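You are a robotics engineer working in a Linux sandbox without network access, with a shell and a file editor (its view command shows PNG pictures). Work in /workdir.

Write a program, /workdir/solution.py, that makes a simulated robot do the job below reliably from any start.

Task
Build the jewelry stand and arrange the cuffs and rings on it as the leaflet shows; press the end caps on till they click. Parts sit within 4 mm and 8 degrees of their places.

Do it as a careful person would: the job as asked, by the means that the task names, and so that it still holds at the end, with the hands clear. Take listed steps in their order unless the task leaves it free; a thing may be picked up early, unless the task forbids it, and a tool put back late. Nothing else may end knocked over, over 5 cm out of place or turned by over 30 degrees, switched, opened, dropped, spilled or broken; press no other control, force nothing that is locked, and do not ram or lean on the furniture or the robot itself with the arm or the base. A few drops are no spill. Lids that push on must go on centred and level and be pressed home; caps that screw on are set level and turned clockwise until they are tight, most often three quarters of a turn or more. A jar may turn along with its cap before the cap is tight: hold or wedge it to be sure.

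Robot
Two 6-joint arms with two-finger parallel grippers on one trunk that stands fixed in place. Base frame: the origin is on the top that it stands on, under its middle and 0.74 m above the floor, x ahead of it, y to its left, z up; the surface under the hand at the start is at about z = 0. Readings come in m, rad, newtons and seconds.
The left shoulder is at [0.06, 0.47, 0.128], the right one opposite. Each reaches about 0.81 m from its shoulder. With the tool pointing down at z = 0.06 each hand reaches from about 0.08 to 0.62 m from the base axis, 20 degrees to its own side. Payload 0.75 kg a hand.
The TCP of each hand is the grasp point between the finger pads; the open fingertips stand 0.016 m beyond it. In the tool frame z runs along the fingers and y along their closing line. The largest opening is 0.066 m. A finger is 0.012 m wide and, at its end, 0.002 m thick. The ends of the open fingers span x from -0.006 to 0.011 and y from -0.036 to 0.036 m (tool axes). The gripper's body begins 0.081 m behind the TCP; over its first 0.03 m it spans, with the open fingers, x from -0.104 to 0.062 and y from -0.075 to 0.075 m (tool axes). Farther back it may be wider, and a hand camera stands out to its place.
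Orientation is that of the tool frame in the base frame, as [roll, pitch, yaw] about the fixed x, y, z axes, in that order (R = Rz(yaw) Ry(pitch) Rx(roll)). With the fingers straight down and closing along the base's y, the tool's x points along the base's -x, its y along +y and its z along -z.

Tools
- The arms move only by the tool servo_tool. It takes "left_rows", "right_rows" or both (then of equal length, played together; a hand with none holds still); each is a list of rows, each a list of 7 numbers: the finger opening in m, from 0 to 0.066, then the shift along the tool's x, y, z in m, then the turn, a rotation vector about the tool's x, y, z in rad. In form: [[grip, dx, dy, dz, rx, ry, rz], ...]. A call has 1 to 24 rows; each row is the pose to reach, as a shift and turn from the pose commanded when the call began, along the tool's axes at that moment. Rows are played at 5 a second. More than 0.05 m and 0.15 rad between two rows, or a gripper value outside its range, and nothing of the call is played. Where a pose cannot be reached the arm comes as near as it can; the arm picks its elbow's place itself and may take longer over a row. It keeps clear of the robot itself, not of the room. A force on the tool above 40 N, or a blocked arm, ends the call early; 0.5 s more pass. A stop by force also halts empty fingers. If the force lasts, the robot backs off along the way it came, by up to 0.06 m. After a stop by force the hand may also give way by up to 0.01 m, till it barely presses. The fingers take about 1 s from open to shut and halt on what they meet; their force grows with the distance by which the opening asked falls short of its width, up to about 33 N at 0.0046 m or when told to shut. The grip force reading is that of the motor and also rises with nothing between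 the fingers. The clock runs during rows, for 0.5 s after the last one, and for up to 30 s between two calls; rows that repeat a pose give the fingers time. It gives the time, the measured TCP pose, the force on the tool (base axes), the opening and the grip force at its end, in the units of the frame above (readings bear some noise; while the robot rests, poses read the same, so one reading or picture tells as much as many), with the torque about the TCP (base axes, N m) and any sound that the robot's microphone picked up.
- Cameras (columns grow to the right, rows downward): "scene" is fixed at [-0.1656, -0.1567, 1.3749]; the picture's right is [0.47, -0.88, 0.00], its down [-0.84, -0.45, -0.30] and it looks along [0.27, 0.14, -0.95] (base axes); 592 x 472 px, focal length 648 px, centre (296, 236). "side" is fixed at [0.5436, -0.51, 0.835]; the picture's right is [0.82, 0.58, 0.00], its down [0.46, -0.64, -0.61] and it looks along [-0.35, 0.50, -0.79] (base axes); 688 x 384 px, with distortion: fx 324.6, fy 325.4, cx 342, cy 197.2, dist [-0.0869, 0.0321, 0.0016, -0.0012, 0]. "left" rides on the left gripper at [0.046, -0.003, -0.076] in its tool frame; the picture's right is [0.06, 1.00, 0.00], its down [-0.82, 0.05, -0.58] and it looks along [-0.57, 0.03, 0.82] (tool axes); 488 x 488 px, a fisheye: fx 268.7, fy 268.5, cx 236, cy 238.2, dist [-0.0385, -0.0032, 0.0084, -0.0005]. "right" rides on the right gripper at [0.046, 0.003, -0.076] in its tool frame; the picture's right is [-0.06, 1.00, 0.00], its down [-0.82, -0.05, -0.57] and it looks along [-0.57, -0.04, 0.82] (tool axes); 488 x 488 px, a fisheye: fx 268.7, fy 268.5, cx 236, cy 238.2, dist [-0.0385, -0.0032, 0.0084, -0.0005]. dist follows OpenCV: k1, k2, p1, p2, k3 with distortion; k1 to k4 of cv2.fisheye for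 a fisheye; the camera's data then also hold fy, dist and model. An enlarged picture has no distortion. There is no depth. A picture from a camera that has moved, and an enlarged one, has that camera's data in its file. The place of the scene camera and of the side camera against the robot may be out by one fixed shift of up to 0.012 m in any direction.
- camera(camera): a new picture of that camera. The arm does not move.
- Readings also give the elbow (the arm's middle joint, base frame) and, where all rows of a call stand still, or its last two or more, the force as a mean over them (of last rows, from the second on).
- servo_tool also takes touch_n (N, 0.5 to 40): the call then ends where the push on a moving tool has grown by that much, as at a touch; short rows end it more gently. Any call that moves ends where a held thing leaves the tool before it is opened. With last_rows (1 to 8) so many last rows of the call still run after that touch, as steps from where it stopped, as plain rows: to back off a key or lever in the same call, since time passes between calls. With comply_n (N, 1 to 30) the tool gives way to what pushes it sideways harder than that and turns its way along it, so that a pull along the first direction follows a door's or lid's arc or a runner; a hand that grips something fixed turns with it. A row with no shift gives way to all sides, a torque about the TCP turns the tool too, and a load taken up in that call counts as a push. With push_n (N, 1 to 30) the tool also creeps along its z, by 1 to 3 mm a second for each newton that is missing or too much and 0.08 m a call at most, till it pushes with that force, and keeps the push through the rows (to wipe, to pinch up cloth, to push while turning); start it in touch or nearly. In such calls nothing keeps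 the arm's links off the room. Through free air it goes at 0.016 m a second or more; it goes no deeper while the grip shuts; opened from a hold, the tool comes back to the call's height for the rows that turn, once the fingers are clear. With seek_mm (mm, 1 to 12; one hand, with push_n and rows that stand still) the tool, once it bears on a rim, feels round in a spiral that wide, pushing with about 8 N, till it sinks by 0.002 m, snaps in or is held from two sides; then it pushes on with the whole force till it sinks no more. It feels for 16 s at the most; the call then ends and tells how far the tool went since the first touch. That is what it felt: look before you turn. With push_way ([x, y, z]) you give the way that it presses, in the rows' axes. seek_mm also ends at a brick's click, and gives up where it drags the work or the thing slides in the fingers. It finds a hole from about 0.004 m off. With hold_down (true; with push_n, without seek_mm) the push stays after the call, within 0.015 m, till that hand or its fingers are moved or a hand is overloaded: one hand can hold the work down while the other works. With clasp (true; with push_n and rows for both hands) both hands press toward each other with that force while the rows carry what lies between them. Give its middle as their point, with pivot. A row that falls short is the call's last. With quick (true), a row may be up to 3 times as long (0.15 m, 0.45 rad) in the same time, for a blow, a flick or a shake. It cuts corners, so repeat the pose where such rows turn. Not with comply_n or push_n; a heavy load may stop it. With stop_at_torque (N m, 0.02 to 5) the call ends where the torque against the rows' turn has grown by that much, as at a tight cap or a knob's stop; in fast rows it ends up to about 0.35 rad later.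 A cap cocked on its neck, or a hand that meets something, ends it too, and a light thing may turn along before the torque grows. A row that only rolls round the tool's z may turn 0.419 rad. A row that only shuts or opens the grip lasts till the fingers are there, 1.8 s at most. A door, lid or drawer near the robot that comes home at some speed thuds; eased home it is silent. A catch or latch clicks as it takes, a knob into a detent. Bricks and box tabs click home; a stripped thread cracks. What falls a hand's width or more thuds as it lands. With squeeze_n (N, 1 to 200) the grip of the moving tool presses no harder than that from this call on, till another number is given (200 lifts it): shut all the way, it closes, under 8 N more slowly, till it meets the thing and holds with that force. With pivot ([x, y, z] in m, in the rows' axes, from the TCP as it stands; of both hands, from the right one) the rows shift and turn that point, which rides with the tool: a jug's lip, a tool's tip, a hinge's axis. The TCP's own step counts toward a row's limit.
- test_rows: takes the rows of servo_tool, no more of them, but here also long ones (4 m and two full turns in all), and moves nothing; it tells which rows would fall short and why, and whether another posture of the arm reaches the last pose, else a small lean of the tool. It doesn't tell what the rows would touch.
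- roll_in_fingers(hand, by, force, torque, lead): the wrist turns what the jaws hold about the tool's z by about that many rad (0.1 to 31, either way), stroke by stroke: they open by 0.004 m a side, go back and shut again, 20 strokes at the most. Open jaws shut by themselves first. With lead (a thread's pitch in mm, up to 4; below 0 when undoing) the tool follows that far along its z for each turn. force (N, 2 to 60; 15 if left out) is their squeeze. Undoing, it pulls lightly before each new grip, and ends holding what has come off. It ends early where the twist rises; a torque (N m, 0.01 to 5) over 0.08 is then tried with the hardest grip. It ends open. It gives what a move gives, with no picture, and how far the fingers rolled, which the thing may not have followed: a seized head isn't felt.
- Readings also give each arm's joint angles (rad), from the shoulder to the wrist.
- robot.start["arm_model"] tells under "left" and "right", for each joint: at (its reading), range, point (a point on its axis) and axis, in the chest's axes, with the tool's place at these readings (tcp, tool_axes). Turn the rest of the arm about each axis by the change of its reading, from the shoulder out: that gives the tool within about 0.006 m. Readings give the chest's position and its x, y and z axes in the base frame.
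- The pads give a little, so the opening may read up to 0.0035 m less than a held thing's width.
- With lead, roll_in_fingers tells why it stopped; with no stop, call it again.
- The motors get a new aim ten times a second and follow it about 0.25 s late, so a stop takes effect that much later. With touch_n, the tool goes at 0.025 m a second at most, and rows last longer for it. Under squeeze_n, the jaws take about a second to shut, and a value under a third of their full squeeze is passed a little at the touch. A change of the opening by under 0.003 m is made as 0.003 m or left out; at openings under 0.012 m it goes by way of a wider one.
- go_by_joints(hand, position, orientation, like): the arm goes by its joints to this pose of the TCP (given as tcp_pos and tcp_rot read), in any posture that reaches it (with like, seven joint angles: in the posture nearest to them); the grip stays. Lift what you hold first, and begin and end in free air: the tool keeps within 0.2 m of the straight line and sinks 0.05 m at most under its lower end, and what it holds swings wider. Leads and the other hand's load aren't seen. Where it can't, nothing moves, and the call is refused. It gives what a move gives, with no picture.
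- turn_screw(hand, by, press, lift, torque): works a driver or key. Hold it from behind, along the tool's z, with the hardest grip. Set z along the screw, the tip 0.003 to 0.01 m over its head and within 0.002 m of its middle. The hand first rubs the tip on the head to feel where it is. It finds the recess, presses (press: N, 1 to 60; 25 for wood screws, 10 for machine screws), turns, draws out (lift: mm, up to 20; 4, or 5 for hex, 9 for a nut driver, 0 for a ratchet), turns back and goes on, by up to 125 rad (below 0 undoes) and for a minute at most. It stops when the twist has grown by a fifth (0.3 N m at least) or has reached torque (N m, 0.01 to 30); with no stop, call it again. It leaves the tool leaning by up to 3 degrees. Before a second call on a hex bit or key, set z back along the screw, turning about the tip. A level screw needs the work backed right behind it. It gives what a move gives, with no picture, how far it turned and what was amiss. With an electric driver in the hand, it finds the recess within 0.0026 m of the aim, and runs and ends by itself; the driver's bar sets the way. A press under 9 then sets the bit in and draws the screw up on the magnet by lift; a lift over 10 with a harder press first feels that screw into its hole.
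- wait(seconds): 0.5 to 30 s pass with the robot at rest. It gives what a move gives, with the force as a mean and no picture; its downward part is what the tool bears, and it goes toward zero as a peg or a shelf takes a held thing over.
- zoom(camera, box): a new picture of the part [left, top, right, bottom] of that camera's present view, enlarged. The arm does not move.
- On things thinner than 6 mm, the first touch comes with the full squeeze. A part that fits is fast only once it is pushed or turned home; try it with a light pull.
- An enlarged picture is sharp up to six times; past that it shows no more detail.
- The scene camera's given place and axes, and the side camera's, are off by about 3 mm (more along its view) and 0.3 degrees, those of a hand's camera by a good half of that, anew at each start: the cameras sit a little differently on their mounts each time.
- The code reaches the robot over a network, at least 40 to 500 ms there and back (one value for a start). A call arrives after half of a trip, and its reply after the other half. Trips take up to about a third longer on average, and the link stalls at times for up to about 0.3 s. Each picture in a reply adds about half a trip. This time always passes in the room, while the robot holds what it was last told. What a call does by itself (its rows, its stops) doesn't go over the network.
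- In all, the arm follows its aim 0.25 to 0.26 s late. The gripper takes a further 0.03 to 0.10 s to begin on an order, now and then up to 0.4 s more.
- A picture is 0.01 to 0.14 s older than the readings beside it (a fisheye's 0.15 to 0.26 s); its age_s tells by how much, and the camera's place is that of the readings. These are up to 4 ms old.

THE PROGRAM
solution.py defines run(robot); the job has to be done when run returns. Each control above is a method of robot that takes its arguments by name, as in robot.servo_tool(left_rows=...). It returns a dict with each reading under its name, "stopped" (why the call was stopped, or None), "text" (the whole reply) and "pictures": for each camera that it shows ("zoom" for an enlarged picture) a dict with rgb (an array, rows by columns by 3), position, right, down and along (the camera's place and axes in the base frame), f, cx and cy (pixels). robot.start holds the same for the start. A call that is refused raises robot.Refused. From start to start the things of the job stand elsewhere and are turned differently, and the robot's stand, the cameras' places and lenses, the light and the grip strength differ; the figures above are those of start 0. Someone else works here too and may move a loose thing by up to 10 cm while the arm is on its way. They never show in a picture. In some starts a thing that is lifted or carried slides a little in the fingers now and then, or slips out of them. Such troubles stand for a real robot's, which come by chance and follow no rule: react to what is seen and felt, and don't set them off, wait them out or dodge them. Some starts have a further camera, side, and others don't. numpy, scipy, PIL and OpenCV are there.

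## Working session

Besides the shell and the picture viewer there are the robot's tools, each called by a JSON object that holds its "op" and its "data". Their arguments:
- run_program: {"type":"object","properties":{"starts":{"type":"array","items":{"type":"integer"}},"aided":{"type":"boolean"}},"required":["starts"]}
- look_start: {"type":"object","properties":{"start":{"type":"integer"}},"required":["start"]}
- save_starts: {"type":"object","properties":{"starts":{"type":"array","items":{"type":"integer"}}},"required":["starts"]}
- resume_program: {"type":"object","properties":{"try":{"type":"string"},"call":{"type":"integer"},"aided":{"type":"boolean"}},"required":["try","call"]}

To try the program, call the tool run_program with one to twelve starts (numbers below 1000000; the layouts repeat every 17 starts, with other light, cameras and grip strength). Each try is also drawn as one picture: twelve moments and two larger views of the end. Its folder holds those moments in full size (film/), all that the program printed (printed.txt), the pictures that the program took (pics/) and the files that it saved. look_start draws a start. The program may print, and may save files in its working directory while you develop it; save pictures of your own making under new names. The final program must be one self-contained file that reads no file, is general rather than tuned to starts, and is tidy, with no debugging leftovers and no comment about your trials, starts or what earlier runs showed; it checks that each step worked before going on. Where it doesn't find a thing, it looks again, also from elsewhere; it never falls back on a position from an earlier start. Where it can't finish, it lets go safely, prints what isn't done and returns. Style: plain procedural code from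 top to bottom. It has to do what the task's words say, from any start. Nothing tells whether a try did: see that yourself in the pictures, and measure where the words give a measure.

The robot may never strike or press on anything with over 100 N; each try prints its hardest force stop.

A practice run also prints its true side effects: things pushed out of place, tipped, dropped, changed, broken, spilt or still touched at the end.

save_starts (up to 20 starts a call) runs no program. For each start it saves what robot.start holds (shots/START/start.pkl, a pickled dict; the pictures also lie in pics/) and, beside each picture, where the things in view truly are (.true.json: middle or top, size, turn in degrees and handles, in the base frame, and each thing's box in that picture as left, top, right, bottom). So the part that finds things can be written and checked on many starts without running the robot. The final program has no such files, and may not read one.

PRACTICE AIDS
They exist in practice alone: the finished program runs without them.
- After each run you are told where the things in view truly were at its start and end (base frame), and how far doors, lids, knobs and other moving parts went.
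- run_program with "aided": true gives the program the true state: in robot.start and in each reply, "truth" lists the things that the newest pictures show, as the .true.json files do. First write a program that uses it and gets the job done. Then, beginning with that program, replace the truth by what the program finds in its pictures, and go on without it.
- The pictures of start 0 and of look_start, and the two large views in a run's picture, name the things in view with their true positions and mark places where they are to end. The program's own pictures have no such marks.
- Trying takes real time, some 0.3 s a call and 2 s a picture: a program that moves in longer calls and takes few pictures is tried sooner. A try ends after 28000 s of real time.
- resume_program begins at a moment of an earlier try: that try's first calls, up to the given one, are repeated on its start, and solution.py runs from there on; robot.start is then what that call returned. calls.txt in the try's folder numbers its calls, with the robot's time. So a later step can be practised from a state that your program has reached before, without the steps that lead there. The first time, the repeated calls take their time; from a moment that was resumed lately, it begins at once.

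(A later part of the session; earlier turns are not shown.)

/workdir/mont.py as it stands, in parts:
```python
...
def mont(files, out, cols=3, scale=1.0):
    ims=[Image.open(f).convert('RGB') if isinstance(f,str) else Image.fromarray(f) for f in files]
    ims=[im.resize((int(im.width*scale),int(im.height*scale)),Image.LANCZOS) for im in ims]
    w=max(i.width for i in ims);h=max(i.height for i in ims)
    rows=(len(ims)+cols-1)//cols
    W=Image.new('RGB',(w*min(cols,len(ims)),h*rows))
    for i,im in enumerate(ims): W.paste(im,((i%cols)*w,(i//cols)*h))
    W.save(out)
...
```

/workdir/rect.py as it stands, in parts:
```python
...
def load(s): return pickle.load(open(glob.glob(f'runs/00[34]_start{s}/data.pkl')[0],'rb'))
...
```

View /workdir/v/m.png

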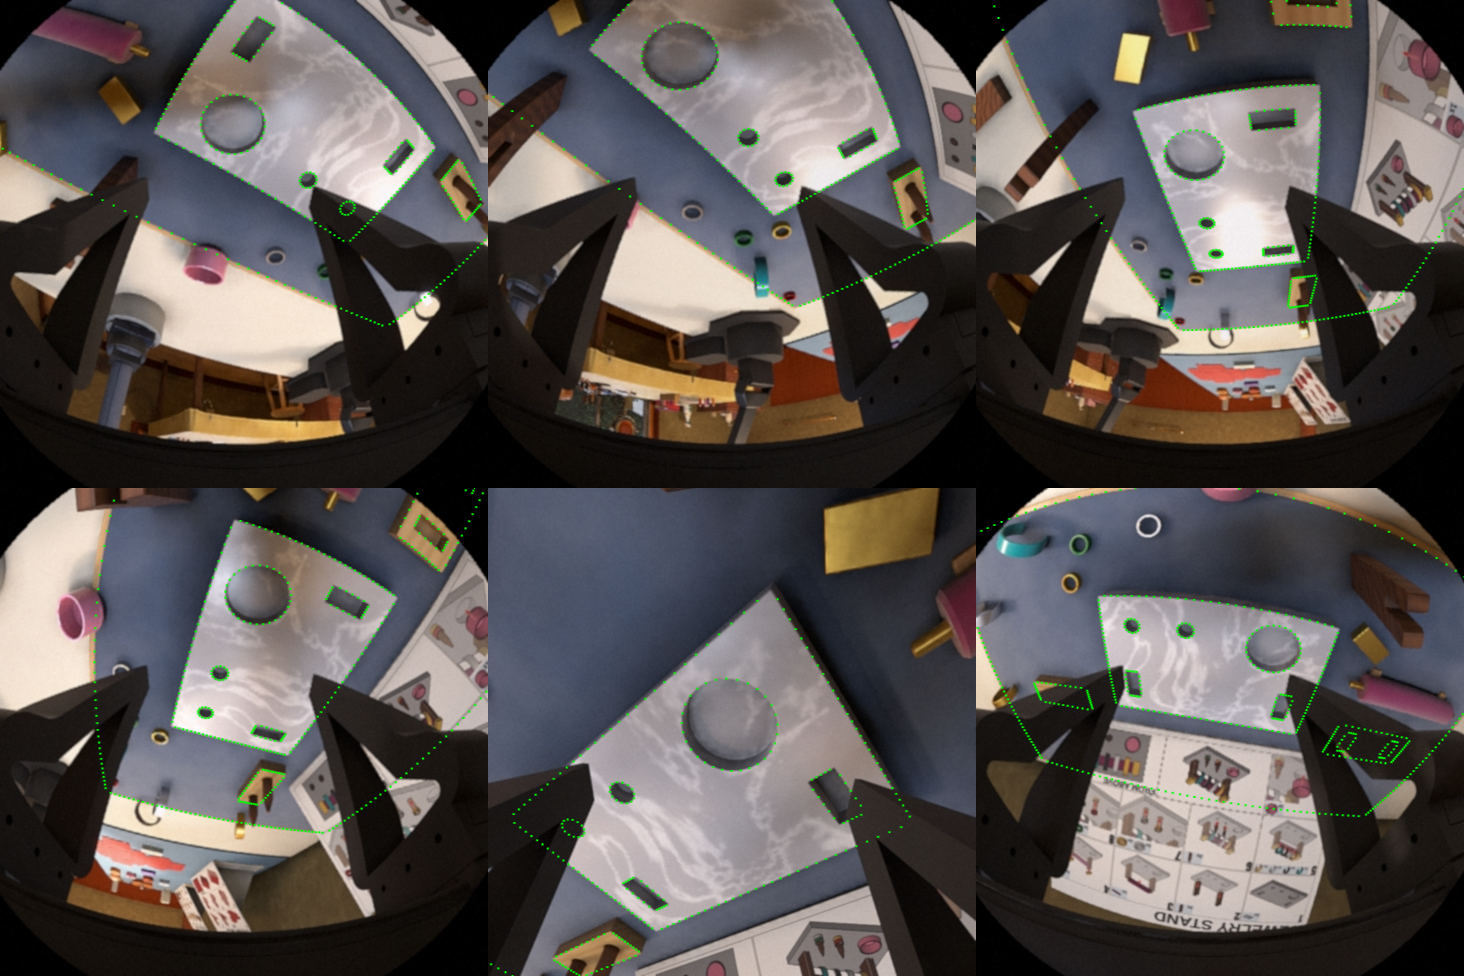

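View /workdir/v/m2.png

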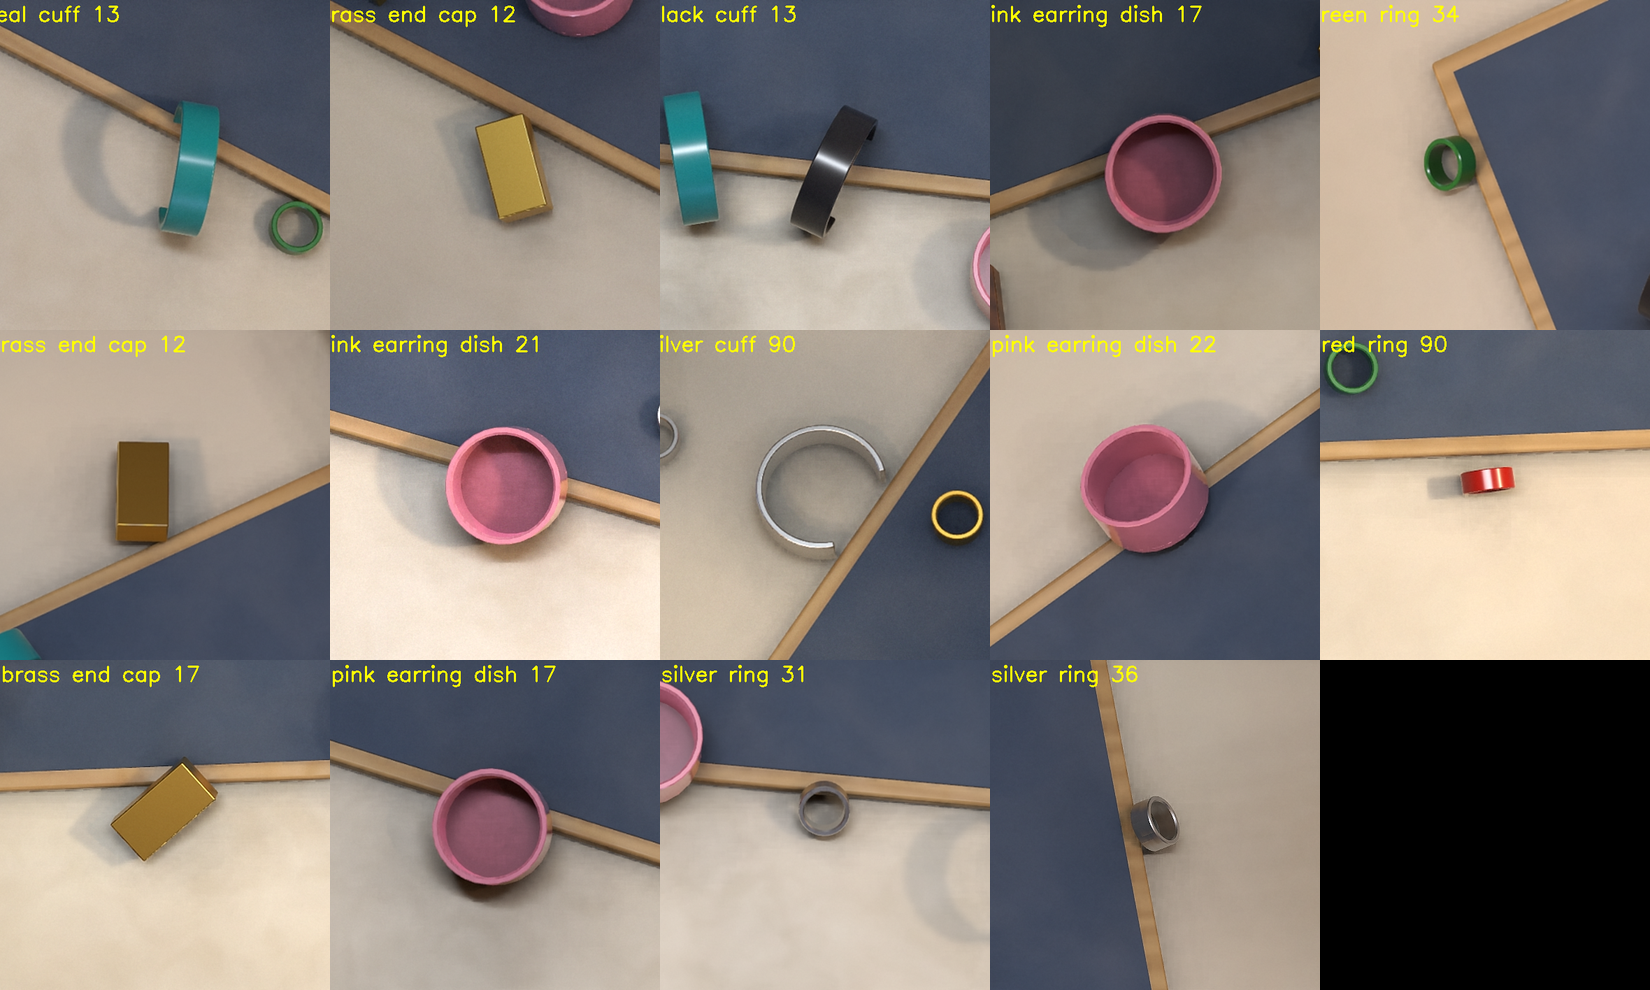

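```bash
cd /workdir && ls && cat kin0.py && cat geo0.py && cat solution.py && cat mont.py
```

```text
ba.pkl
ba.py
cal0.py
cal1.py
g1.py
geo0.py
kin0.py
mont.py
pics
rect.py
runs
shots
solution.py
start0
v
import numpy as np
from scipy.spatial.transform import Rotation as Rot
def mk(p,R):
    T=np.eye(4);T[:3,:3]=R;T[:3,3]=p;return T
def pose(r,h):
    return mk(r[h+'_tcp_pos'], Rot.from_euler('xyz',r[h+'_tcp_rot']).as_matrix())
IDX=[0,1,3,4,5,6]
def arm(start,h):
    m=start['arm_model'][h]; c=np.array(start['chest position'])
    ax=np.array(m['axis'])[IDX]; ax/=np.linalg.norm(ax,axis=1)[:,None]
    U,_,V=np.linalg.svd(np.array(m['tool_axes']).T)
    return dict(q0=np.array(m['at'])[IDX],ax=ax,pt=np.array(m['point'])[IDX]+c,T=mk(np.array(m['tcp'])+c,U@V))
def fk(A,q,full=False):
    T=np.eye(4);ax=[];pt=[]
    for i in range(6):
        ax.append(T[:3,:3]@A['ax'][i]);pt.append(T[:3,:3]@A['pt'][i]+T[:3,3])
        R=Rot.from_rotvec(A['ax'][i]*(q[i]-A['q0'][i])).as_matrix()
        T=T@mk(A['pt'][i]-R@A['pt'][i],R)
    T=T@A['T']
    if not full: return T
    ax=np.array(ax);pt=np.array(pt)
    return T,np.vstack([np.cross(ax,T[:3,3]-pt).T,ax.T]),ax,pt
def diff(T,T0):
    return np.r_[T[:3,3]-T0[:3,3],Rot.from_matrix(T[:3,:3]@T0[:3,:3].T).as_rotvec()]
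def ik(A,T,q):
    q=np.array(q,float)
    for i in range(8):
        T0,J,_,_=fk(A,q,True); q+=np.linalg.solve(J,diff(T,T0))
    return q
import numpy as np, cv2
from scipy.spatial.transform import Rotation as Rot
from kin0 import *
def view(p):
    R=np.column_stack([p['right'],p['down'],p['along']]); U,_,V=np.linalg.svd(R)
    img=np.sqrt(p['rgb'].astype(np.float32)+10)
    return dict(T=mk(p['position'],U@V),f=np.array([p['f'],p.get('fy',p['f'])]),c=np.array([p['cx'],p['cy']])-0.5,k=p['dist'] if p.get('model')=='fisheye' else None,img=cv2.GaussianBlur(img,(0,0),0.7),rgb=p['rgb'])
def project(v,X):
    d=(X-v['T'][:3,3])@v['T'][:3,:3]
    if v['k'] is None: return d[...,:2]/np.maximum(d[...,2:],1e-3)*v['f']+v['c']
    r=np.hypot(d[...,0],d[...,1])+1e-12; t=np.arctan2(r,d[...,2]); s=t*t;k=v['k']
    return d[...,:2]*(t*(1+s*(k[0]+s*(k[1]+s*(k[2]+s*k[3]))))/r)[...,None]*v['f']+v['c']
def loop(pts,step):
    pts=np.array(pts,float);P=[];D=[]
    for a,b in zip(pts,np.roll(pts,-1,0)):
        n=max(1,round(np.linalg.norm(b-a)/step)); t=(np.arange(n)+.5)/n
        P.append(a+t[:,None]*(b-a)); D.append(np.tile((b-a)/np.linalg.norm(b-a),(n,1)))
    return np.vstack(P),np.vstack(D)
def rectl(cx,cy,sx,sy,z,n):
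    c=np.array([[-1,-1],[1,-1],[1,1],[-1,1]])*[sx/2,sy/2]+[cx,cy]
    P=[];D=[]
    for a,b in zip(c,np.roll(c,-1,0)):
        t=(np.arange(n)+1)/(n+1)
        P.append(a+t[:,None]*(b-a)); D.append(np.tile((b-a)/np.linalg.norm(b-a),(n,1)))
    P=np.vstack(P);D=np.vstack(D)
    return np.c_[P,np.full(len(P),z)],np.c_[D,np.zeros(len(P))]
def circ(cx,cy,d,z,n):
    t=np.arange(n)*2*np.pi/n
    return np.c_[cx+d/2*np.cos(t),cy+d/2*np.sin(t),np.full(n,z)],np.c_[-np.sin(t),np.cos(t),np.zeros(n)]
def profiles(v,P,D,R):
    u=project(v,P); t=project(v,P+1e-4*D)-u; t/=np.linalg.norm(t,axis=1)[:,None]+1e-12
    n=np.c_[-t[:,1],t[:,0]]
    s=np.arange(-R-1,R+2)
    c=0
    for o in(-1.5,0,1.5):
        m=(u[:,None]+s[None,:,None]*n[:,None]+o*t[:,None]).astype(np.float32)
        c=c+cv2.remap(v['img'],m[...,0],m[...,1],cv2.INTER_LINEAR,borderMode=cv2.BORDER_REPLICATE)/3
    e=np.linalg.norm(c[:,2:]-c[:,:-2],axis=2)
    h,w=v['img'].shape[:2]
    ok=(u[:,0]>3)&(u[:,0]<w-4)&(u[:,1]>3)&(u[:,1]<h-4)
    if v['k'] is not None: ok&=np.linalg.norm(u-v['c'],axis=1)<255
    return u,n,e,c,ok
def peaks(e,pred,sig):
    R=(e.shape[1]-1)//2
    a,b,c=e[:,:-2],e[:,1:-1],e[:,2:]
    pk=(b>a)&(b>=c)
    s=np.arange(-R+1,R)+np.where(pk,0.5*(a-c)/np.minimum(a-2*b+c,-1e-9),0)
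    w=pk*b**2/(b**2+0.8**2)*np.exp(-0.5*((s-pred[:,None])/sig)**2)
    i=w.argmax(1);r=np.arange(len(e))
    return s[r,i],w[r,i]
def grad(v,P,n):
    u=project(v,P)
    return np.stack([((project(v,P+1e-5*d)-u)*n).sum(1)/1e-5 for d in np.eye(3)],1)
def twist(d,pivot):
    R=Rot.from_rotvec(d[3:]).as_matrix()
    return mk(pivot+d[:3]-R@pivot,R)
rng=np.random.default_rng(0)
def locate(v,P,D,sp,sr,mask=None,Rs=(30,12,5,4)):
    """moves camera so that the fixed edges fit"""
    v=dict(v); 
    for R in Rs:
        u,n,e,c,ok=profiles(v,P,D,R)
        if mask is not None: ok&=mask(v,u)
        piv=v['T'][:3,3]
        g=grad(v,P,n); J=np.c_[g,np.cross(P-piv,g)][ok]; e=e[ok]
        d=np.zeros(6); L=np.diag(1/np.array([sp]*3+[sr]*3)**2)
        if R>10:
            E=e**2/(e**2+1.0); E=cv2.GaussianBlur(E,(0,1),R/15)
            C=np.linalg.inv(L+J.T@J/len(J)/(R/2.5)**2*4); best=d
            for it in range(8):
                S=best+rng.multivariate_normal(np.zeros(6),C,1500); S[0]=best
                o=np.clip(np.rint(S@J.T).astype(int)+R,0,2*R)
                sc=E[np.arange(len(J)),o].sum(1); top=S[np.argsort(-sc)[:40]]; best=top[0]; C=0.3*C+0.9*np.cov(top.T)
            d=best
        for sig in (2,1.5,1,0.8):
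            s,w=peaks(e,J@d,sig)
            d=np.linalg.solve(J.T@(J*w[:,None])+L*0.1,J.T@(w*s))
        v['T']=np.linalg.inv(twist(d,piv))@v['T']
    v['q']=w.mean(); v['n']=len(w); v['rms']=np.sqrt((w*(s-J@d)**2).sum()/w.sum())
    return v
def draw(v,P,col=(0,255,0),im=None,k=1):
    im=cv2.resize(v['rgb'],None,fx=k,fy=k,interpolation=cv2.INTER_CUBIC) if im is None else im
    for u in (project(v,P)+.5)*k-.5:
        if np.all(np.abs(u)<5000): cv2.circle(im,tuple(np.rint(u*16).astype(int).tolist()),8,col,-1,cv2.LINE_AA,4)
    return im
import numpy as np, pickle, time, os
from scipy.spatial.transform import Rotation as Rot

def proj(c,P):
    d=np.asarray(P)-c['position']
    z=d@c['along']
    return np.stack([c['f']*(d@c['right'])/z+c['cx'],c['f']*(d@c['down'])/z+c['cy']],-1)
def run(robot):
    log=[]
    c=robot.start['pictures']['scene']
    def zoom(P,half):
        u=proj(c,P); dist=(np.array(P)-c['position'])@c['along']
        hw=half*c['f']/dist; hh=hw*472/592
        u[0]=np.clip(u[0],hw+.01,592-hw-.01); u[1]=np.clip(u[1],hh+.01,472-hh-.01)
        return robot.zoom(camera='scene',box=[float(b) for b in [u[0]-hw,u[1]-hh,u[0]+hw,u[1]+hh]])['pictures']['zoom']
    def joints(h,p,R):
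        robot.go_by_joints(hand=h,position=list(p),orientation=list(Rot.from_matrix(R).as_euler('xyz')))
        return robot.wait(seconds=1.0)
    DOWN=np.diag([-1.,1,-1])
    joints('left',[0.28,0.47,0.33],DOWN)
    P=np.array([0.56,0.0,0.27])
    ray=P-[0.02,0.05,0]-c['position']; ray/=np.linalg.norm(ray)
    z=np.array([0.7,0.7,0]); z-=ray*(z@ray); z/=np.linalg.norm(z)
    for a in (0,np.pi/2,np.pi,-np.pi/2):
        R=np.column_stack([ray,np.cross(z,ray),z])@Rot.from_rotvec([0,0,a]).as_matrix()
        try: r=joints('right',P,R)
        except robot.Refused as e: print(a,e); continue
        for g in (0.066,0.0):
            r=robot.servo_tool(right_rows=[[g,0,0,0,0,0,0]]*3)
            log.append(dict(a=a,r=r,pics=[zoom(P-z*0.04,0.11),zoom(P-z*0.14,0.22)]))
    joints('right',[0.25,-0.5,0.1],DOWN)
    for g in (0.066,0.05,0.036,0.022,0.012,0.0):
        r=robot.servo_tool(right_rows=[[g,0,0,0,0,0,0]]*3)
        log.append(dict(a=None,r=r,pics=[robot.camera(camera='right')['pictures']['right'],robot.zoom(camera='right',box=[116,118,356,358])['pictures']['zoom']]))
    pickle.dump(dict(log=log,start=robot.start),open('data.pkl','wb'))
import sys
from PIL import Image
def mont(files, out, cols=3, scale=1.0):
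    ims=[Image.open(f).convert('RGB') if isinstance(f,str) else Image.fromarray(f) for f in files]
    ims=[im.resize((int(im.width*scale),int(im.height*scale)),Image.LANCZOS) for im in ims]
    w=max(i.width for i in ims);h=max(i.height for i in ims)
    rows=(len(ims)+cols-1)//cols
    W=Image.new('RGB',(w*min(cols,len(ims)),h*rows))
    for i,im in enumerate(ims): W.paste(im,((i%cols)*w,(i//cols)*h))
    W.save(out)
if __name__=='__main__':
    mont(sys.argv[4:],sys.argv[1],int(sys.argv[2]),float(sys.argv[3]))
```

View /workdir/start0/pics/000_scene.png

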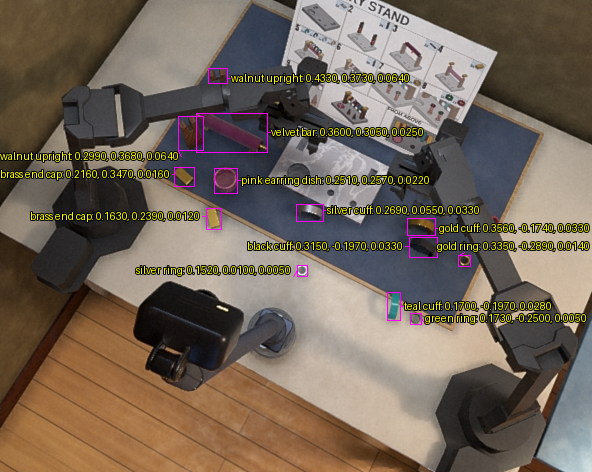

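```bash
cd /workdir && cat v/truth.txt | head -80; cat ba.py; cat rect.py; python3 -c "
import json;print(open('shots/0/pics/'+[f for f in __import__('os').listdir('shots/0/pics') if 'scene' in f and 'true' in f][0]).read()[:1500])"
```

```text
== 0 ['scene', 'right', 'left', 'side'] [-0.1656 -0.1567  1.3749] 648.4 (472, 592, 3) 268.7 (488, 488, 3) [0.3303, 0.1261, 0.2248] [0.3212, -0.1445, 0.2249] [0.06, 0.47, -0.048] [-0.0001, -0.0001, 0.1281]
    walnut upright [0.299, 0.368, 0.064] [0.016, 0.036, 0.11] 59.0 0 [0.009, 0.119] 
    walnut upright [0.433, 0.373, 0.064] [0.016, 0.036, 0.11] 38.0 0 [0.009, 0.119] 
    velvet bar [0.36, 0.305, 0.025] [0.186, 0.032, 0.032] -90.0 0 [0.009, 0.041] 
    gold cuff [0.356, -0.174, 0.033] [0.016, 0.055, 0.047] -170.0 0 [0.009, 0.056] 
    silver cuff [0.269, 0.055, 0.033] [0.016, 0.055, 0.047] -164.0 0 [0.009, 0.056] 
    black cuff [0.315, -0.197, 0.033] [0.016, 0.055, 0.047] 0.0 0 [0.009, 0.056] 
    teal cuff [0.17, -0.197, 0.028] [0.016, 0.055, 0.047] 108.0 13 [-0.002, 0.057] 
    ring cone [0.45, -0.12, 0.047] [0.015, 0.015, 0.066] -90.0 0 [0.014, 0.08] 
    ring cone [0.45, -0.175, 0.047] [0.015, 0.015, 0.066] -90.0 0 [0.014, 0.08] 
    gold ring [0.335, -0.289, 0.014] [0.022, 0.021, 0.009] -168.0 0 [0.009, 0.018] 
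    red ring [0.446, -0.309, 0.014] [0.022, 0.021, 0.009] -136.0 0 [0.009, 0.018] 
    silver ring [0.152, 0.01, 0.005] [0.022, 0.021, 0.009] 13.0 0 [0.0, 0.009] 
    green ring [0.173, -0.25, 0.005] [0.022, 0.021, 0.009] -41.0 0 [0.0, 0.009] 
    pink earring dish [0.251, 0.257, 0.022] [0.05, 0.05, 0.026] -106.0 0 [0.009, 0.035] 
    brass end cap [0.163, 0.239, 0.012] [0.022, 0.042, 0.014] 133.0 12 [0.0, 0.023] 
    brass end cap [0.216, 0.347, 0.016] [0.022, 0.042, 0.014] 165.0 0 [0.009, 0.023] 
== 1 ['scene', 'right', 'left', 'side'] [-0.1798 -0.088   1.4052] 648.4 (472, 592, 3) 268.7 (488, 488, 3) [0.3471, 0.0632, 0.2474] [0.2821, -0.2143, 0.2979] [0.06, 0.47, -0.048] [-0.0002, -0.0, 0.128]
    walnut upright [0.349, 0.213, 0.064] [0.016, 0.036, 0.11] -122.0 0 [0.009, 0.119] 
    walnut upright [0.28, 0.272, 0.027] [0.016, 0.036, 0.11] 10.0 90 [0.009, 0.045] 
    velvet bar [0.346, 0.354, 0.025] [0.186, 0.032, 0.032] 159.0 23 [0.004, 0.046] 
    gold cuff [0.318, -0.344, 0.033] [0.016, 0.055, 0.047] 30.0 0 [0.009, 0.056] 
    silver cuff [0.177, -0.214, 0.033] [0.016, 0.055, 0.047] 162.0 0 [0.009, 0.056] 
    black cuff [0.135, -0.065, 0.028] [0.016, 0.055, 0.047] -109.0 13 [-0.002, 0.057] 
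    teal cuff [0.134, -0.003, 0.028] [0.016, 0.055, 0.047] 106.0 13 [-0.002, 0.057] 
    ring cone [0.4, -0.17, 0.047] [0.015, 0.015, 0.066] -90.0 0 [0.014, 0.08] 
    ring cone [0.4, -0.225, 0.047] [0.015, 0.015, 0.066] -90.0 0 [0.014, 0.08] 
    gold ring [0.02, -0.205, 0.005] [0.022, 0.021, 0.009] -98.0 0 [0.0, 0.009] 
    red ring [0.248, -0.162, 0.014] [0.022, 0.021, 0.009] 28.0 0 [0.009, 0.018] 
    silver ring [0.082, 0.099, 0.005] [0.022, 0.021, 0.009] 54.0 0 [0.0, 0.009] 
    green ring [0.17, -0.368, 0.014] [0.022, 0.021, 0.009] -62.0 0 [0.009, 0.018] 
    pink earring dish [0.103, -0.154, 0.013] [0.05, 0.05, 0.026] 128.0 0 [0.0, 0.026] 
    brass end cap [0.146, 0.262, 0.016] [0.022, 0.042, 0.014] 21.0 0 [0.009, 0.023] 
    brass end cap [0.174, 0.333, 0.016] [0.022, 0.042, 0.014] 68.0 0 [0.009, 0.023] 
== 2 ['scene', 'right', 'left', 'side'] [0.0464 0.0601 1.1074] 525.3 (472, 592, 3) 268.7 (488, 488, 3) [0.2874, 0.0187, 0.2239] [0.3067, -0.2853, 0.3211] [0.06, 0.47, -0.048] [0.0, 0.0, 0.1281]
    walnut upright [0.275, 0.137, 0.064] [0.016, 0.036, 0.11] -175.0 0 [0.009, 0.119] 
    walnut upright [0.13, 0.296, 0.018] [0.016, 0.036, 0.11] 81.0 90 [0.0, 0.036] 
    velvet bar [0.385, 0.366, 0.025] [0.186, 0.032, 0.032] 155.0 11 [0.006, 0.044] 
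    gold cuff [0.309, -0.203, 0.033] [0.016, 0.055, 0.047] -24.0 0 [0.009, 0.056] 
    silver cuff [0.156, 0.04, 0.024] [0.016, 0.055, 0.047] -154.0 0 [0.0, 0.047] 
    black cuff [0.461, -0.285, 0.033] [0.016, 0.055, 0.047] -171.0 0 [0.009, 0.056] 
    teal cuff [0.204, -0.237, 0.033] [0.016, 0.055, 0.047] -178.0 0 [0.009, 0.056] 
    ring cone [0.45, -0.17, 0.047] [0.015, 0.015, 0.066] -90.0 0 [0.014, 0.08] 
    ring cone [0.45, -0.225, 0.047] [0.015, 0.015, 0.066] -90.0 0 [0.014, 0.08] 
    gold ring [0.175, -0.395, 0.005] [0.022, 0.021, 0.009] 69.0 0 [0.0, 0.009] 
    red ring [0.099, -0.194, 0.005] [0.022, 0.021, 0.009] -3.0 0 [0.0, 0.009] 
    silver ring [0.172, -0.072, 0.005] [0.022, 0.021, 0.009] 14.0 0 [0.0, 0.009] 
    green ring [0.417, -0.222, 0.014] [0.022, 0.021, 0.009] -85.0 0 [0.009, 0.018] 
    pink earring dish [0.254, -0.081, 0.022] [0.05, 0.05, 0.026] 86.0 0 [0.009, 0.035] 
    brass end cap [0.375, 0.16, 0.016] [0.022, 0.042, 0.014] 3.0 0 [0.009, 0.023] 
    brass end cap [0.254, 0.335, 0.016] [0.022, 0.042, 0.014] -17.0 0 [0.009, 0.023] 
== 3 ['scene', 'right', 'left', 'side'] [-0.0646  0.1469  1.0177] 456.5 (472, 592, 3) 268.7 (488, 488, 3) [0.3295, 0.1267, 0.2246] [0.3271, -0.1296, 0.2246] [0.06, 0.47, -0.048] [0.0001, 0.0001, 0.128]
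    walnut upright [0.442, 0.389, 0.064] [0.016, 0.036, 0.11] -38.0 0 [0.009, 0.119] 
    walnut upright [0.112, 0.279, 0.008] [0.016, 0.036, 0.11] 19.0 90 [0.0, 0.016] 
    velvet bar [0.36, 0.305, 0.025] [0.186, 0.032, 0.032] -90.0 0 [0.009, 0.041] 
    gold cuff [0.221, -0.003, 0.033] [0.016, 0.055, 0.047] -130.0 0 [0.009, 0.056] 
    silver cuff [0.415, -0.216, 0.033] [0.016, 0.055, 0.047] -2.0 0 [0.009, 0.056] 
    black cuff [0.277, -0.117, 0.033] [0.016, 0.055, 0.047] -26.0 0 [0.009, 0.056] 
    teal cuff [0.29, -0.263, 0.033] [0.016, 0.055, 0.047] -90.0 0 [0.009, 0.056] 
    ring cone [0.45, -0.12, 0.047] [0.015, 0.015, 0.066] -90.0 0 [0.014, 0.08] 
    ring cone [0.45, -0.175, 0.047] [0.015, 0.015, 0.066] -90.0 0 [0.014, 0.08] 
    gold ring [0.287, -0.344, 0.005] [0.022, 0.021, 0.009] 177.0 0 [0.0, 0.009] 
    red ring [0.292, -0.191, 0.014] [0.022, 0.021, 0.009] 134.0 0 [0.009, 0.018] 
    silver ring [0.188, -0.138, 0.014] [0.022, 0.021, 0.009] 138.0 0 [0.009, 0.018] 
    green ring [0.211, -0.296, 0.014] [0.022, 0.021, 0.009] -177.0 0 [0.009, 0.018] 
    pink earring dish [0.174, 0.17, 0.019] [0.05, 0.05, 0.026] 153.0 17 [-0.003, 0.041] 
    brass end cap [0.209, 0.067, 0.016] [0.022, 0.042, 0.014] 47.0 0 [0.009, 0.023] 
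    brass end cap [0.235, 0.323, 0.016] [0.022, 0.042, 0.014] 81.0 0 [0.009, 0.023] 
== 4 ['scene', 'right', 'left', 'side'] [-0.0776  0.0722  1.0896] 648.4 (472, 592, 3) 268.7 (488, 488, 3) [0.3323, 0.1205, 0.2625] [0.3636, -0.2041, 0.2253] [0.06, 0.47, -0.048] [0.0, 0.0001, 0.128]
    walnut upright [0.352, 0.314, 0.064] [0.016, 0.036, 0.11] -180.0 0 [0.009, 0.119] 
    walnut upright [0.139, 0.313, 0.064] [0.016, 0.036, 0.11] 119.0 0 [0.009, 0.119] 
    velvet bar [0.233, 0.357, 0.025] [0.186, 0.032, 0.032] 97.0 0 [0.009, 0.041] 
    gold cuff [0.159, -0.194, 0.033] [0.016, 0.055, 0.047] 13.0 0 [0.009, 0.056] 
    silver cuff [0.163, -0.091, 0.033] [0.016, 0.055, 0.047] -54.0 0 [0.009, 0.056] 
    black cuff [0.383, -0.373, 0.033] [0.016, 0.055, 0.047] 117.0 0 [0.009, 0.056] 
    teal cuff [0.11, 0.024, 0.024] [0.016, 0.055, 0.047] -22.0 0 [0.0, 0.047] 
    ring cone [0.4, -0.17, 0.047] [0.015, 0.015, 0.066] -90.0 0 [0.014, 0.08] 
    ring cone [0.4, -0.225, 0.047] [0.015, 0.015, 0.066] -90.0 0 [0.014, 0.08] 
    gold ring [0.35, -0.165, 0.014] [0.022, 0.021, 0.009] -117.0 0 [0.009, 0.018] 
    red ring [0.121, -0.278, 0.005] [0.022, 0.021, 0.009] 72.0 0 [0.0, 0.009] 
from geo0 import *
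from rect import load
from mont import mont
import pickle,json
np.set_printoptions(precision=2,suppress=True,linewidth=200)
par=dict(px=150,py=230,pz=29,sx=35,sy=86,sw=37.6,st=17.6,dx=-36,dy=60,dd=52.6,hx=-42,h1=-25,h2=-80,hd=16.2,mx=72.5,my=0,msx=509,msy=764,mz=9,
 ux=75,uy=227.5,usx=60,usy=125,uz=27,u1=190,u2=265,cx=75,cy=-207.5,csx=40,csy=100,cz=27)
def model(p):
    p={k:v*1e-3 for k,v in p.items()}; z=p['pz']
    L=[rectl(0,0,p['px'],p['py'],z,30),rectl(p['sx'],p['sy'],p['sw'],p['st'],z,5),rectl(p['sx'],-p['sy'],p['sw'],p['st'],z,5),circ(p['dx'],p['dy'],p['dd'],z,30),circ(p['hx'],p['h1'],p['hd'],z,14),circ(p['hx'],p['h2'],p['hd'],z,14),
     rectl(p['mx'],p['my'],p['msx'],p['msy'],p['mz'],50),rectl(p['ux'],p['uy'],p['usx'],p['usy'],p['uz'],12),rectl(p['ux'],p['u1'],p['sw'],p['st'],p['uz'],4),rectl(p['ux'],p['u2'],p['sw'],p['st'],p['uz'],4),rectl(p['cx'],p['cy'],p['csx'],p['csy'],p['cz'],10)]
    return np.vstack([l[0] for l in L]),np.vstack([l[1] for l in L])
def origin(T):
    c=[t for t in T if t['name']=='ring cone'][0]['centre']; return np.array([c[0]-0.075,c[1]+0.18,0])
if __name__=='__main__':
    groups=[]
    for s in range(17):
        d=load(s); O=origin(d['truth'])
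        vs=[view(p) for p in d['tiles']+[d['plate']] if p is not None]
        for v in vs: v['T'][:3,3]-=O
        P,D=model(par)
        v0=view(d['scene']); v0['T'][:3,3]-=O
        v1=locate(v0,P,D,0.008,0.002,Rs=(14,6,4))
        groups.append([v1['T'],vs,v0['T']])
    keys=list(par)
    for it in range(7):
        P,D=model(par); dP=[(model({**par,k:par[k]+0.01})[0]-P)/0.01 for k in keys]
        n_=len(keys); H=np.zeros((n_+6*17,)*2); b=np.zeros(len(H)); res=[]
        for gi,(T,vs,T0) in enumerate(groups):
            idx=np.r_[np.arange(n_),n_+6*gi+np.arange(6)]
            for v in vs:
                v['T']=T
                u,n,e,c,ok=profiles(v,P,D,10); g=grad(v,P,n)
                s,w=peaks(e,np.zeros(len(e)),[4,3,2,1.5,1,1,1][it]); w=w*ok
                J=np.c_[np.stack([(g*x).sum(1) for x in dP],1),g,np.cross(P-T[:3,3],g)]
                H[np.ix_(idx,idx)]+=J.T@(J*w[:,None]); b[idx]+=J.T@(w*s); res.append((w,s))
            L=np.diag(1/np.array([0.008]*3+[0.004]*3)**2); ii=idx[-6:]
            H[np.ix_(ii,ii)]+=L; b[ii]+=L@diff(T,T0)
        H+=np.eye(len(H))*1e-3
        for k in ('py','pz'): H[keys.index(k),keys.index(k)]+=1e6
        x=np.linalg.solve(H,b)
        for i,k in enumerate(keys): par[k]+=x[i]
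        for gi,g in enumerate(groups): g[0]=np.linalg.inv(twist(x[n_+6*gi:n_+6*gi+6],g[0][:3,3]))@g[0]
        w=np.concatenate([r[0] for r in res]);s=np.concatenate([r[1] for r in res])
        print(it,np.sqrt((w*s*s).sum()/w.sum()),w.sum())
    print({k:round(float(v),2) for k,v in par.items()})
    for g in groups: print(diff(g[0],g[2])*1e3)
    pickle.dump((par,[g[0] for g in groups]),open('ba.pkl','wb'))
    P,D=model(par)
    mont([draw(v,P) for v in groups[15][1][4:]+groups[0][1][-1:]],'v/m.png',3)
import numpy as np, cv2, pickle, glob
def proj(c,P):
    d=np.asarray(P)-c['position']
    z=d@c['along']
    return np.stack([c['f']*(d@c['right'])/z+c['cx'],c['f']*(d@c['down'])/z+c['cy']],-1)
def rect(c,x0,x1,y0,y1,z,res):
    X,Y=np.meshgrid(np.arange(x1,x0,-res),np.arange(y1,y0,-res),indexing='ij')
    u=proj(c,np.stack([X,Y,0*X+z],-1)).astype(np.float32)-0.5
    return cv2.remap(c['rgb'],u[...,0],u[...,1],cv2.INTER_CUBIC)
def load(s): return pickle.load(open(glob.glob(f'runs/00[34]_start{s}/data.pkl')[0],'rb'))
def grid(im,x1,y1,res,step):
    im=im.copy()
    for i in range(0,im.shape[0]):
        if abs((x1-i*res)/step-round((x1-i*res)/step))<res/step/2: im[i,::4]=(255,255,0); cv2.putText(im,'%.0f'%((x1-i*res)*1e3),(0,i),0,0.4,(0,255,0))
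    for i in range(0,im.shape[1]):
        if abs((y1-i*res)/step-round((y1-i*res)/step))<res/step/2: im[::4,i]=(255,255,0); cv2.putText(im,'%.0f'%((y1-i*res)*1e3),(i,12),0,0.4,(0,255,0))
    return im
{"time_s": 0.0, "things": [{"name": "walnut upright", "centre": [0.299, 0.368, 0.064], "size": [0.016, 0.036, 0.11], "yaw": 59.0, "tilt": 0, "foot_top_z": [0.009, 0.119], "box": [178, 116, 203, 150]}, {"name": "walnut upright", "centre": [0.433, 0.373, 0.064], "size": [0.016, 0.036, 0.11], "yaw": 38.0, "tilt": 0, "foot_top_z": [0.009, 0.119], "box": [208, 68, 227, 83]}, {"name": "velvet bar", "centre": [0.36, 0.305, 0.025], "size": [0.186, 0.032, 0.032], "yaw": -90.0, "tilt": 0, "foot_top_z": [0.009, 0.041], "box": [196, 113, 267, 152]}, {"name": "gold cuff", "centre": [0.356, -0.174, 0.033], "size": [0.016, 0.055, 0.047], "yaw": -170.0, "tilt": 0, "foot_top_z": [0.009, 0.056], "box": [407, 218, 435, 235]}, {"name": "silver cuff", "centre": [0.269, 0.055, 0.033], "size": [0.016, 0.055, 0.047], "yaw": -164.0, "tilt": 0, "foot_top_z": [0.009, 0.056], "box": [296, 204, 323, 221]}, {"name": "black cuff", "centre": [0.315, -0.197, 0.033], "size": [0.016, 0.055, 0.047], "yaw": 0.0, "tilt": 0, "foot_top_z": [0.009, 0.056], "box": [409, 237, 437, 257]}, {"name": "teal cuff", "centre": [0.17, -0.197, 0.028], "size": [0.016, 0.055, 0.047], "yaw": 108.0, "tilt": 13, "foot_top_z": [-0.002, 0.057], "box": [387, 292, 400, 320]}, {"name": "ring cone", "centre": [0.45, -0.12, 0.047], "size": [0.015, 0.015, 0.066], "yaw": -90.0, "tilt": 0, "foot_top_z": [0.014, 0.08]}, {"name": "ring cone", "centre": [0.45, -0.175, 0.047], "size": [0.015, 0.015, 0.066], "yaw": -90.0, "tilt": 0, "foot_top_z": 
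```

```bash
cd /workdir && python3 -c "
import pickle,numpy as np
from mont import mont
d=pickle.load(open('runs/006_start1/data.pkl','rb'))
L=[l for l in d['log'] if l['a'] is None]
print([l['r']['right_opening'] for l in L])
mont([l['pics'][0]['rgb'] for l in L],'v/m.png',3)
print(d['start']['arm_model']['right'])
"
```

```text
[0.066, 0.05, 0.036, 0.022, 0.012, 0.0]
{'at': [0.85591, -0.03176, 0.0, 1.37427, -0.0007, 1.81759, 0.85137], 'range': [[-3.05433, 3.05433], [-1.81514, 1.22173], [0.0, 0.0], [0.03491, 3.10669], [-3.05433, 3.05433], [-1.8326, 2.19911], [-3.05433, 3.05433]], 'point': [[0.06, -0.47, -0.048], [0.06, -0.47, 0.0], [0.06, -0.47, 0.0], [0.0928, -0.4323, 0.3018], [0.2205, -0.2851, 0.347], [0.2843, -0.2116, 0.3697], [0.2831, -0.2131, 0.2649]], 'axis': [[0.0, 0.0, 1.0], [-0.7552, 0.6555, 0.0], [0.0, 0.0, 0.0], [-0.7552, 0.6555, 0.0], [0.6385, 0.7356, 0.2263], [-0.7551, 0.6556, -0.0007], [-0.0116, -0.0145, -0.9998]], 'slides': [False, False, False, False, False, False, False], 'tcp': [0.2821, -0.2145, 0.17], 'tool_axes': [[-0.9999, -0.0035, 0.0108], [-0.0036, 0.9999, -0.0145], [-0.0108, -0.0145, -0.9998]]}
```

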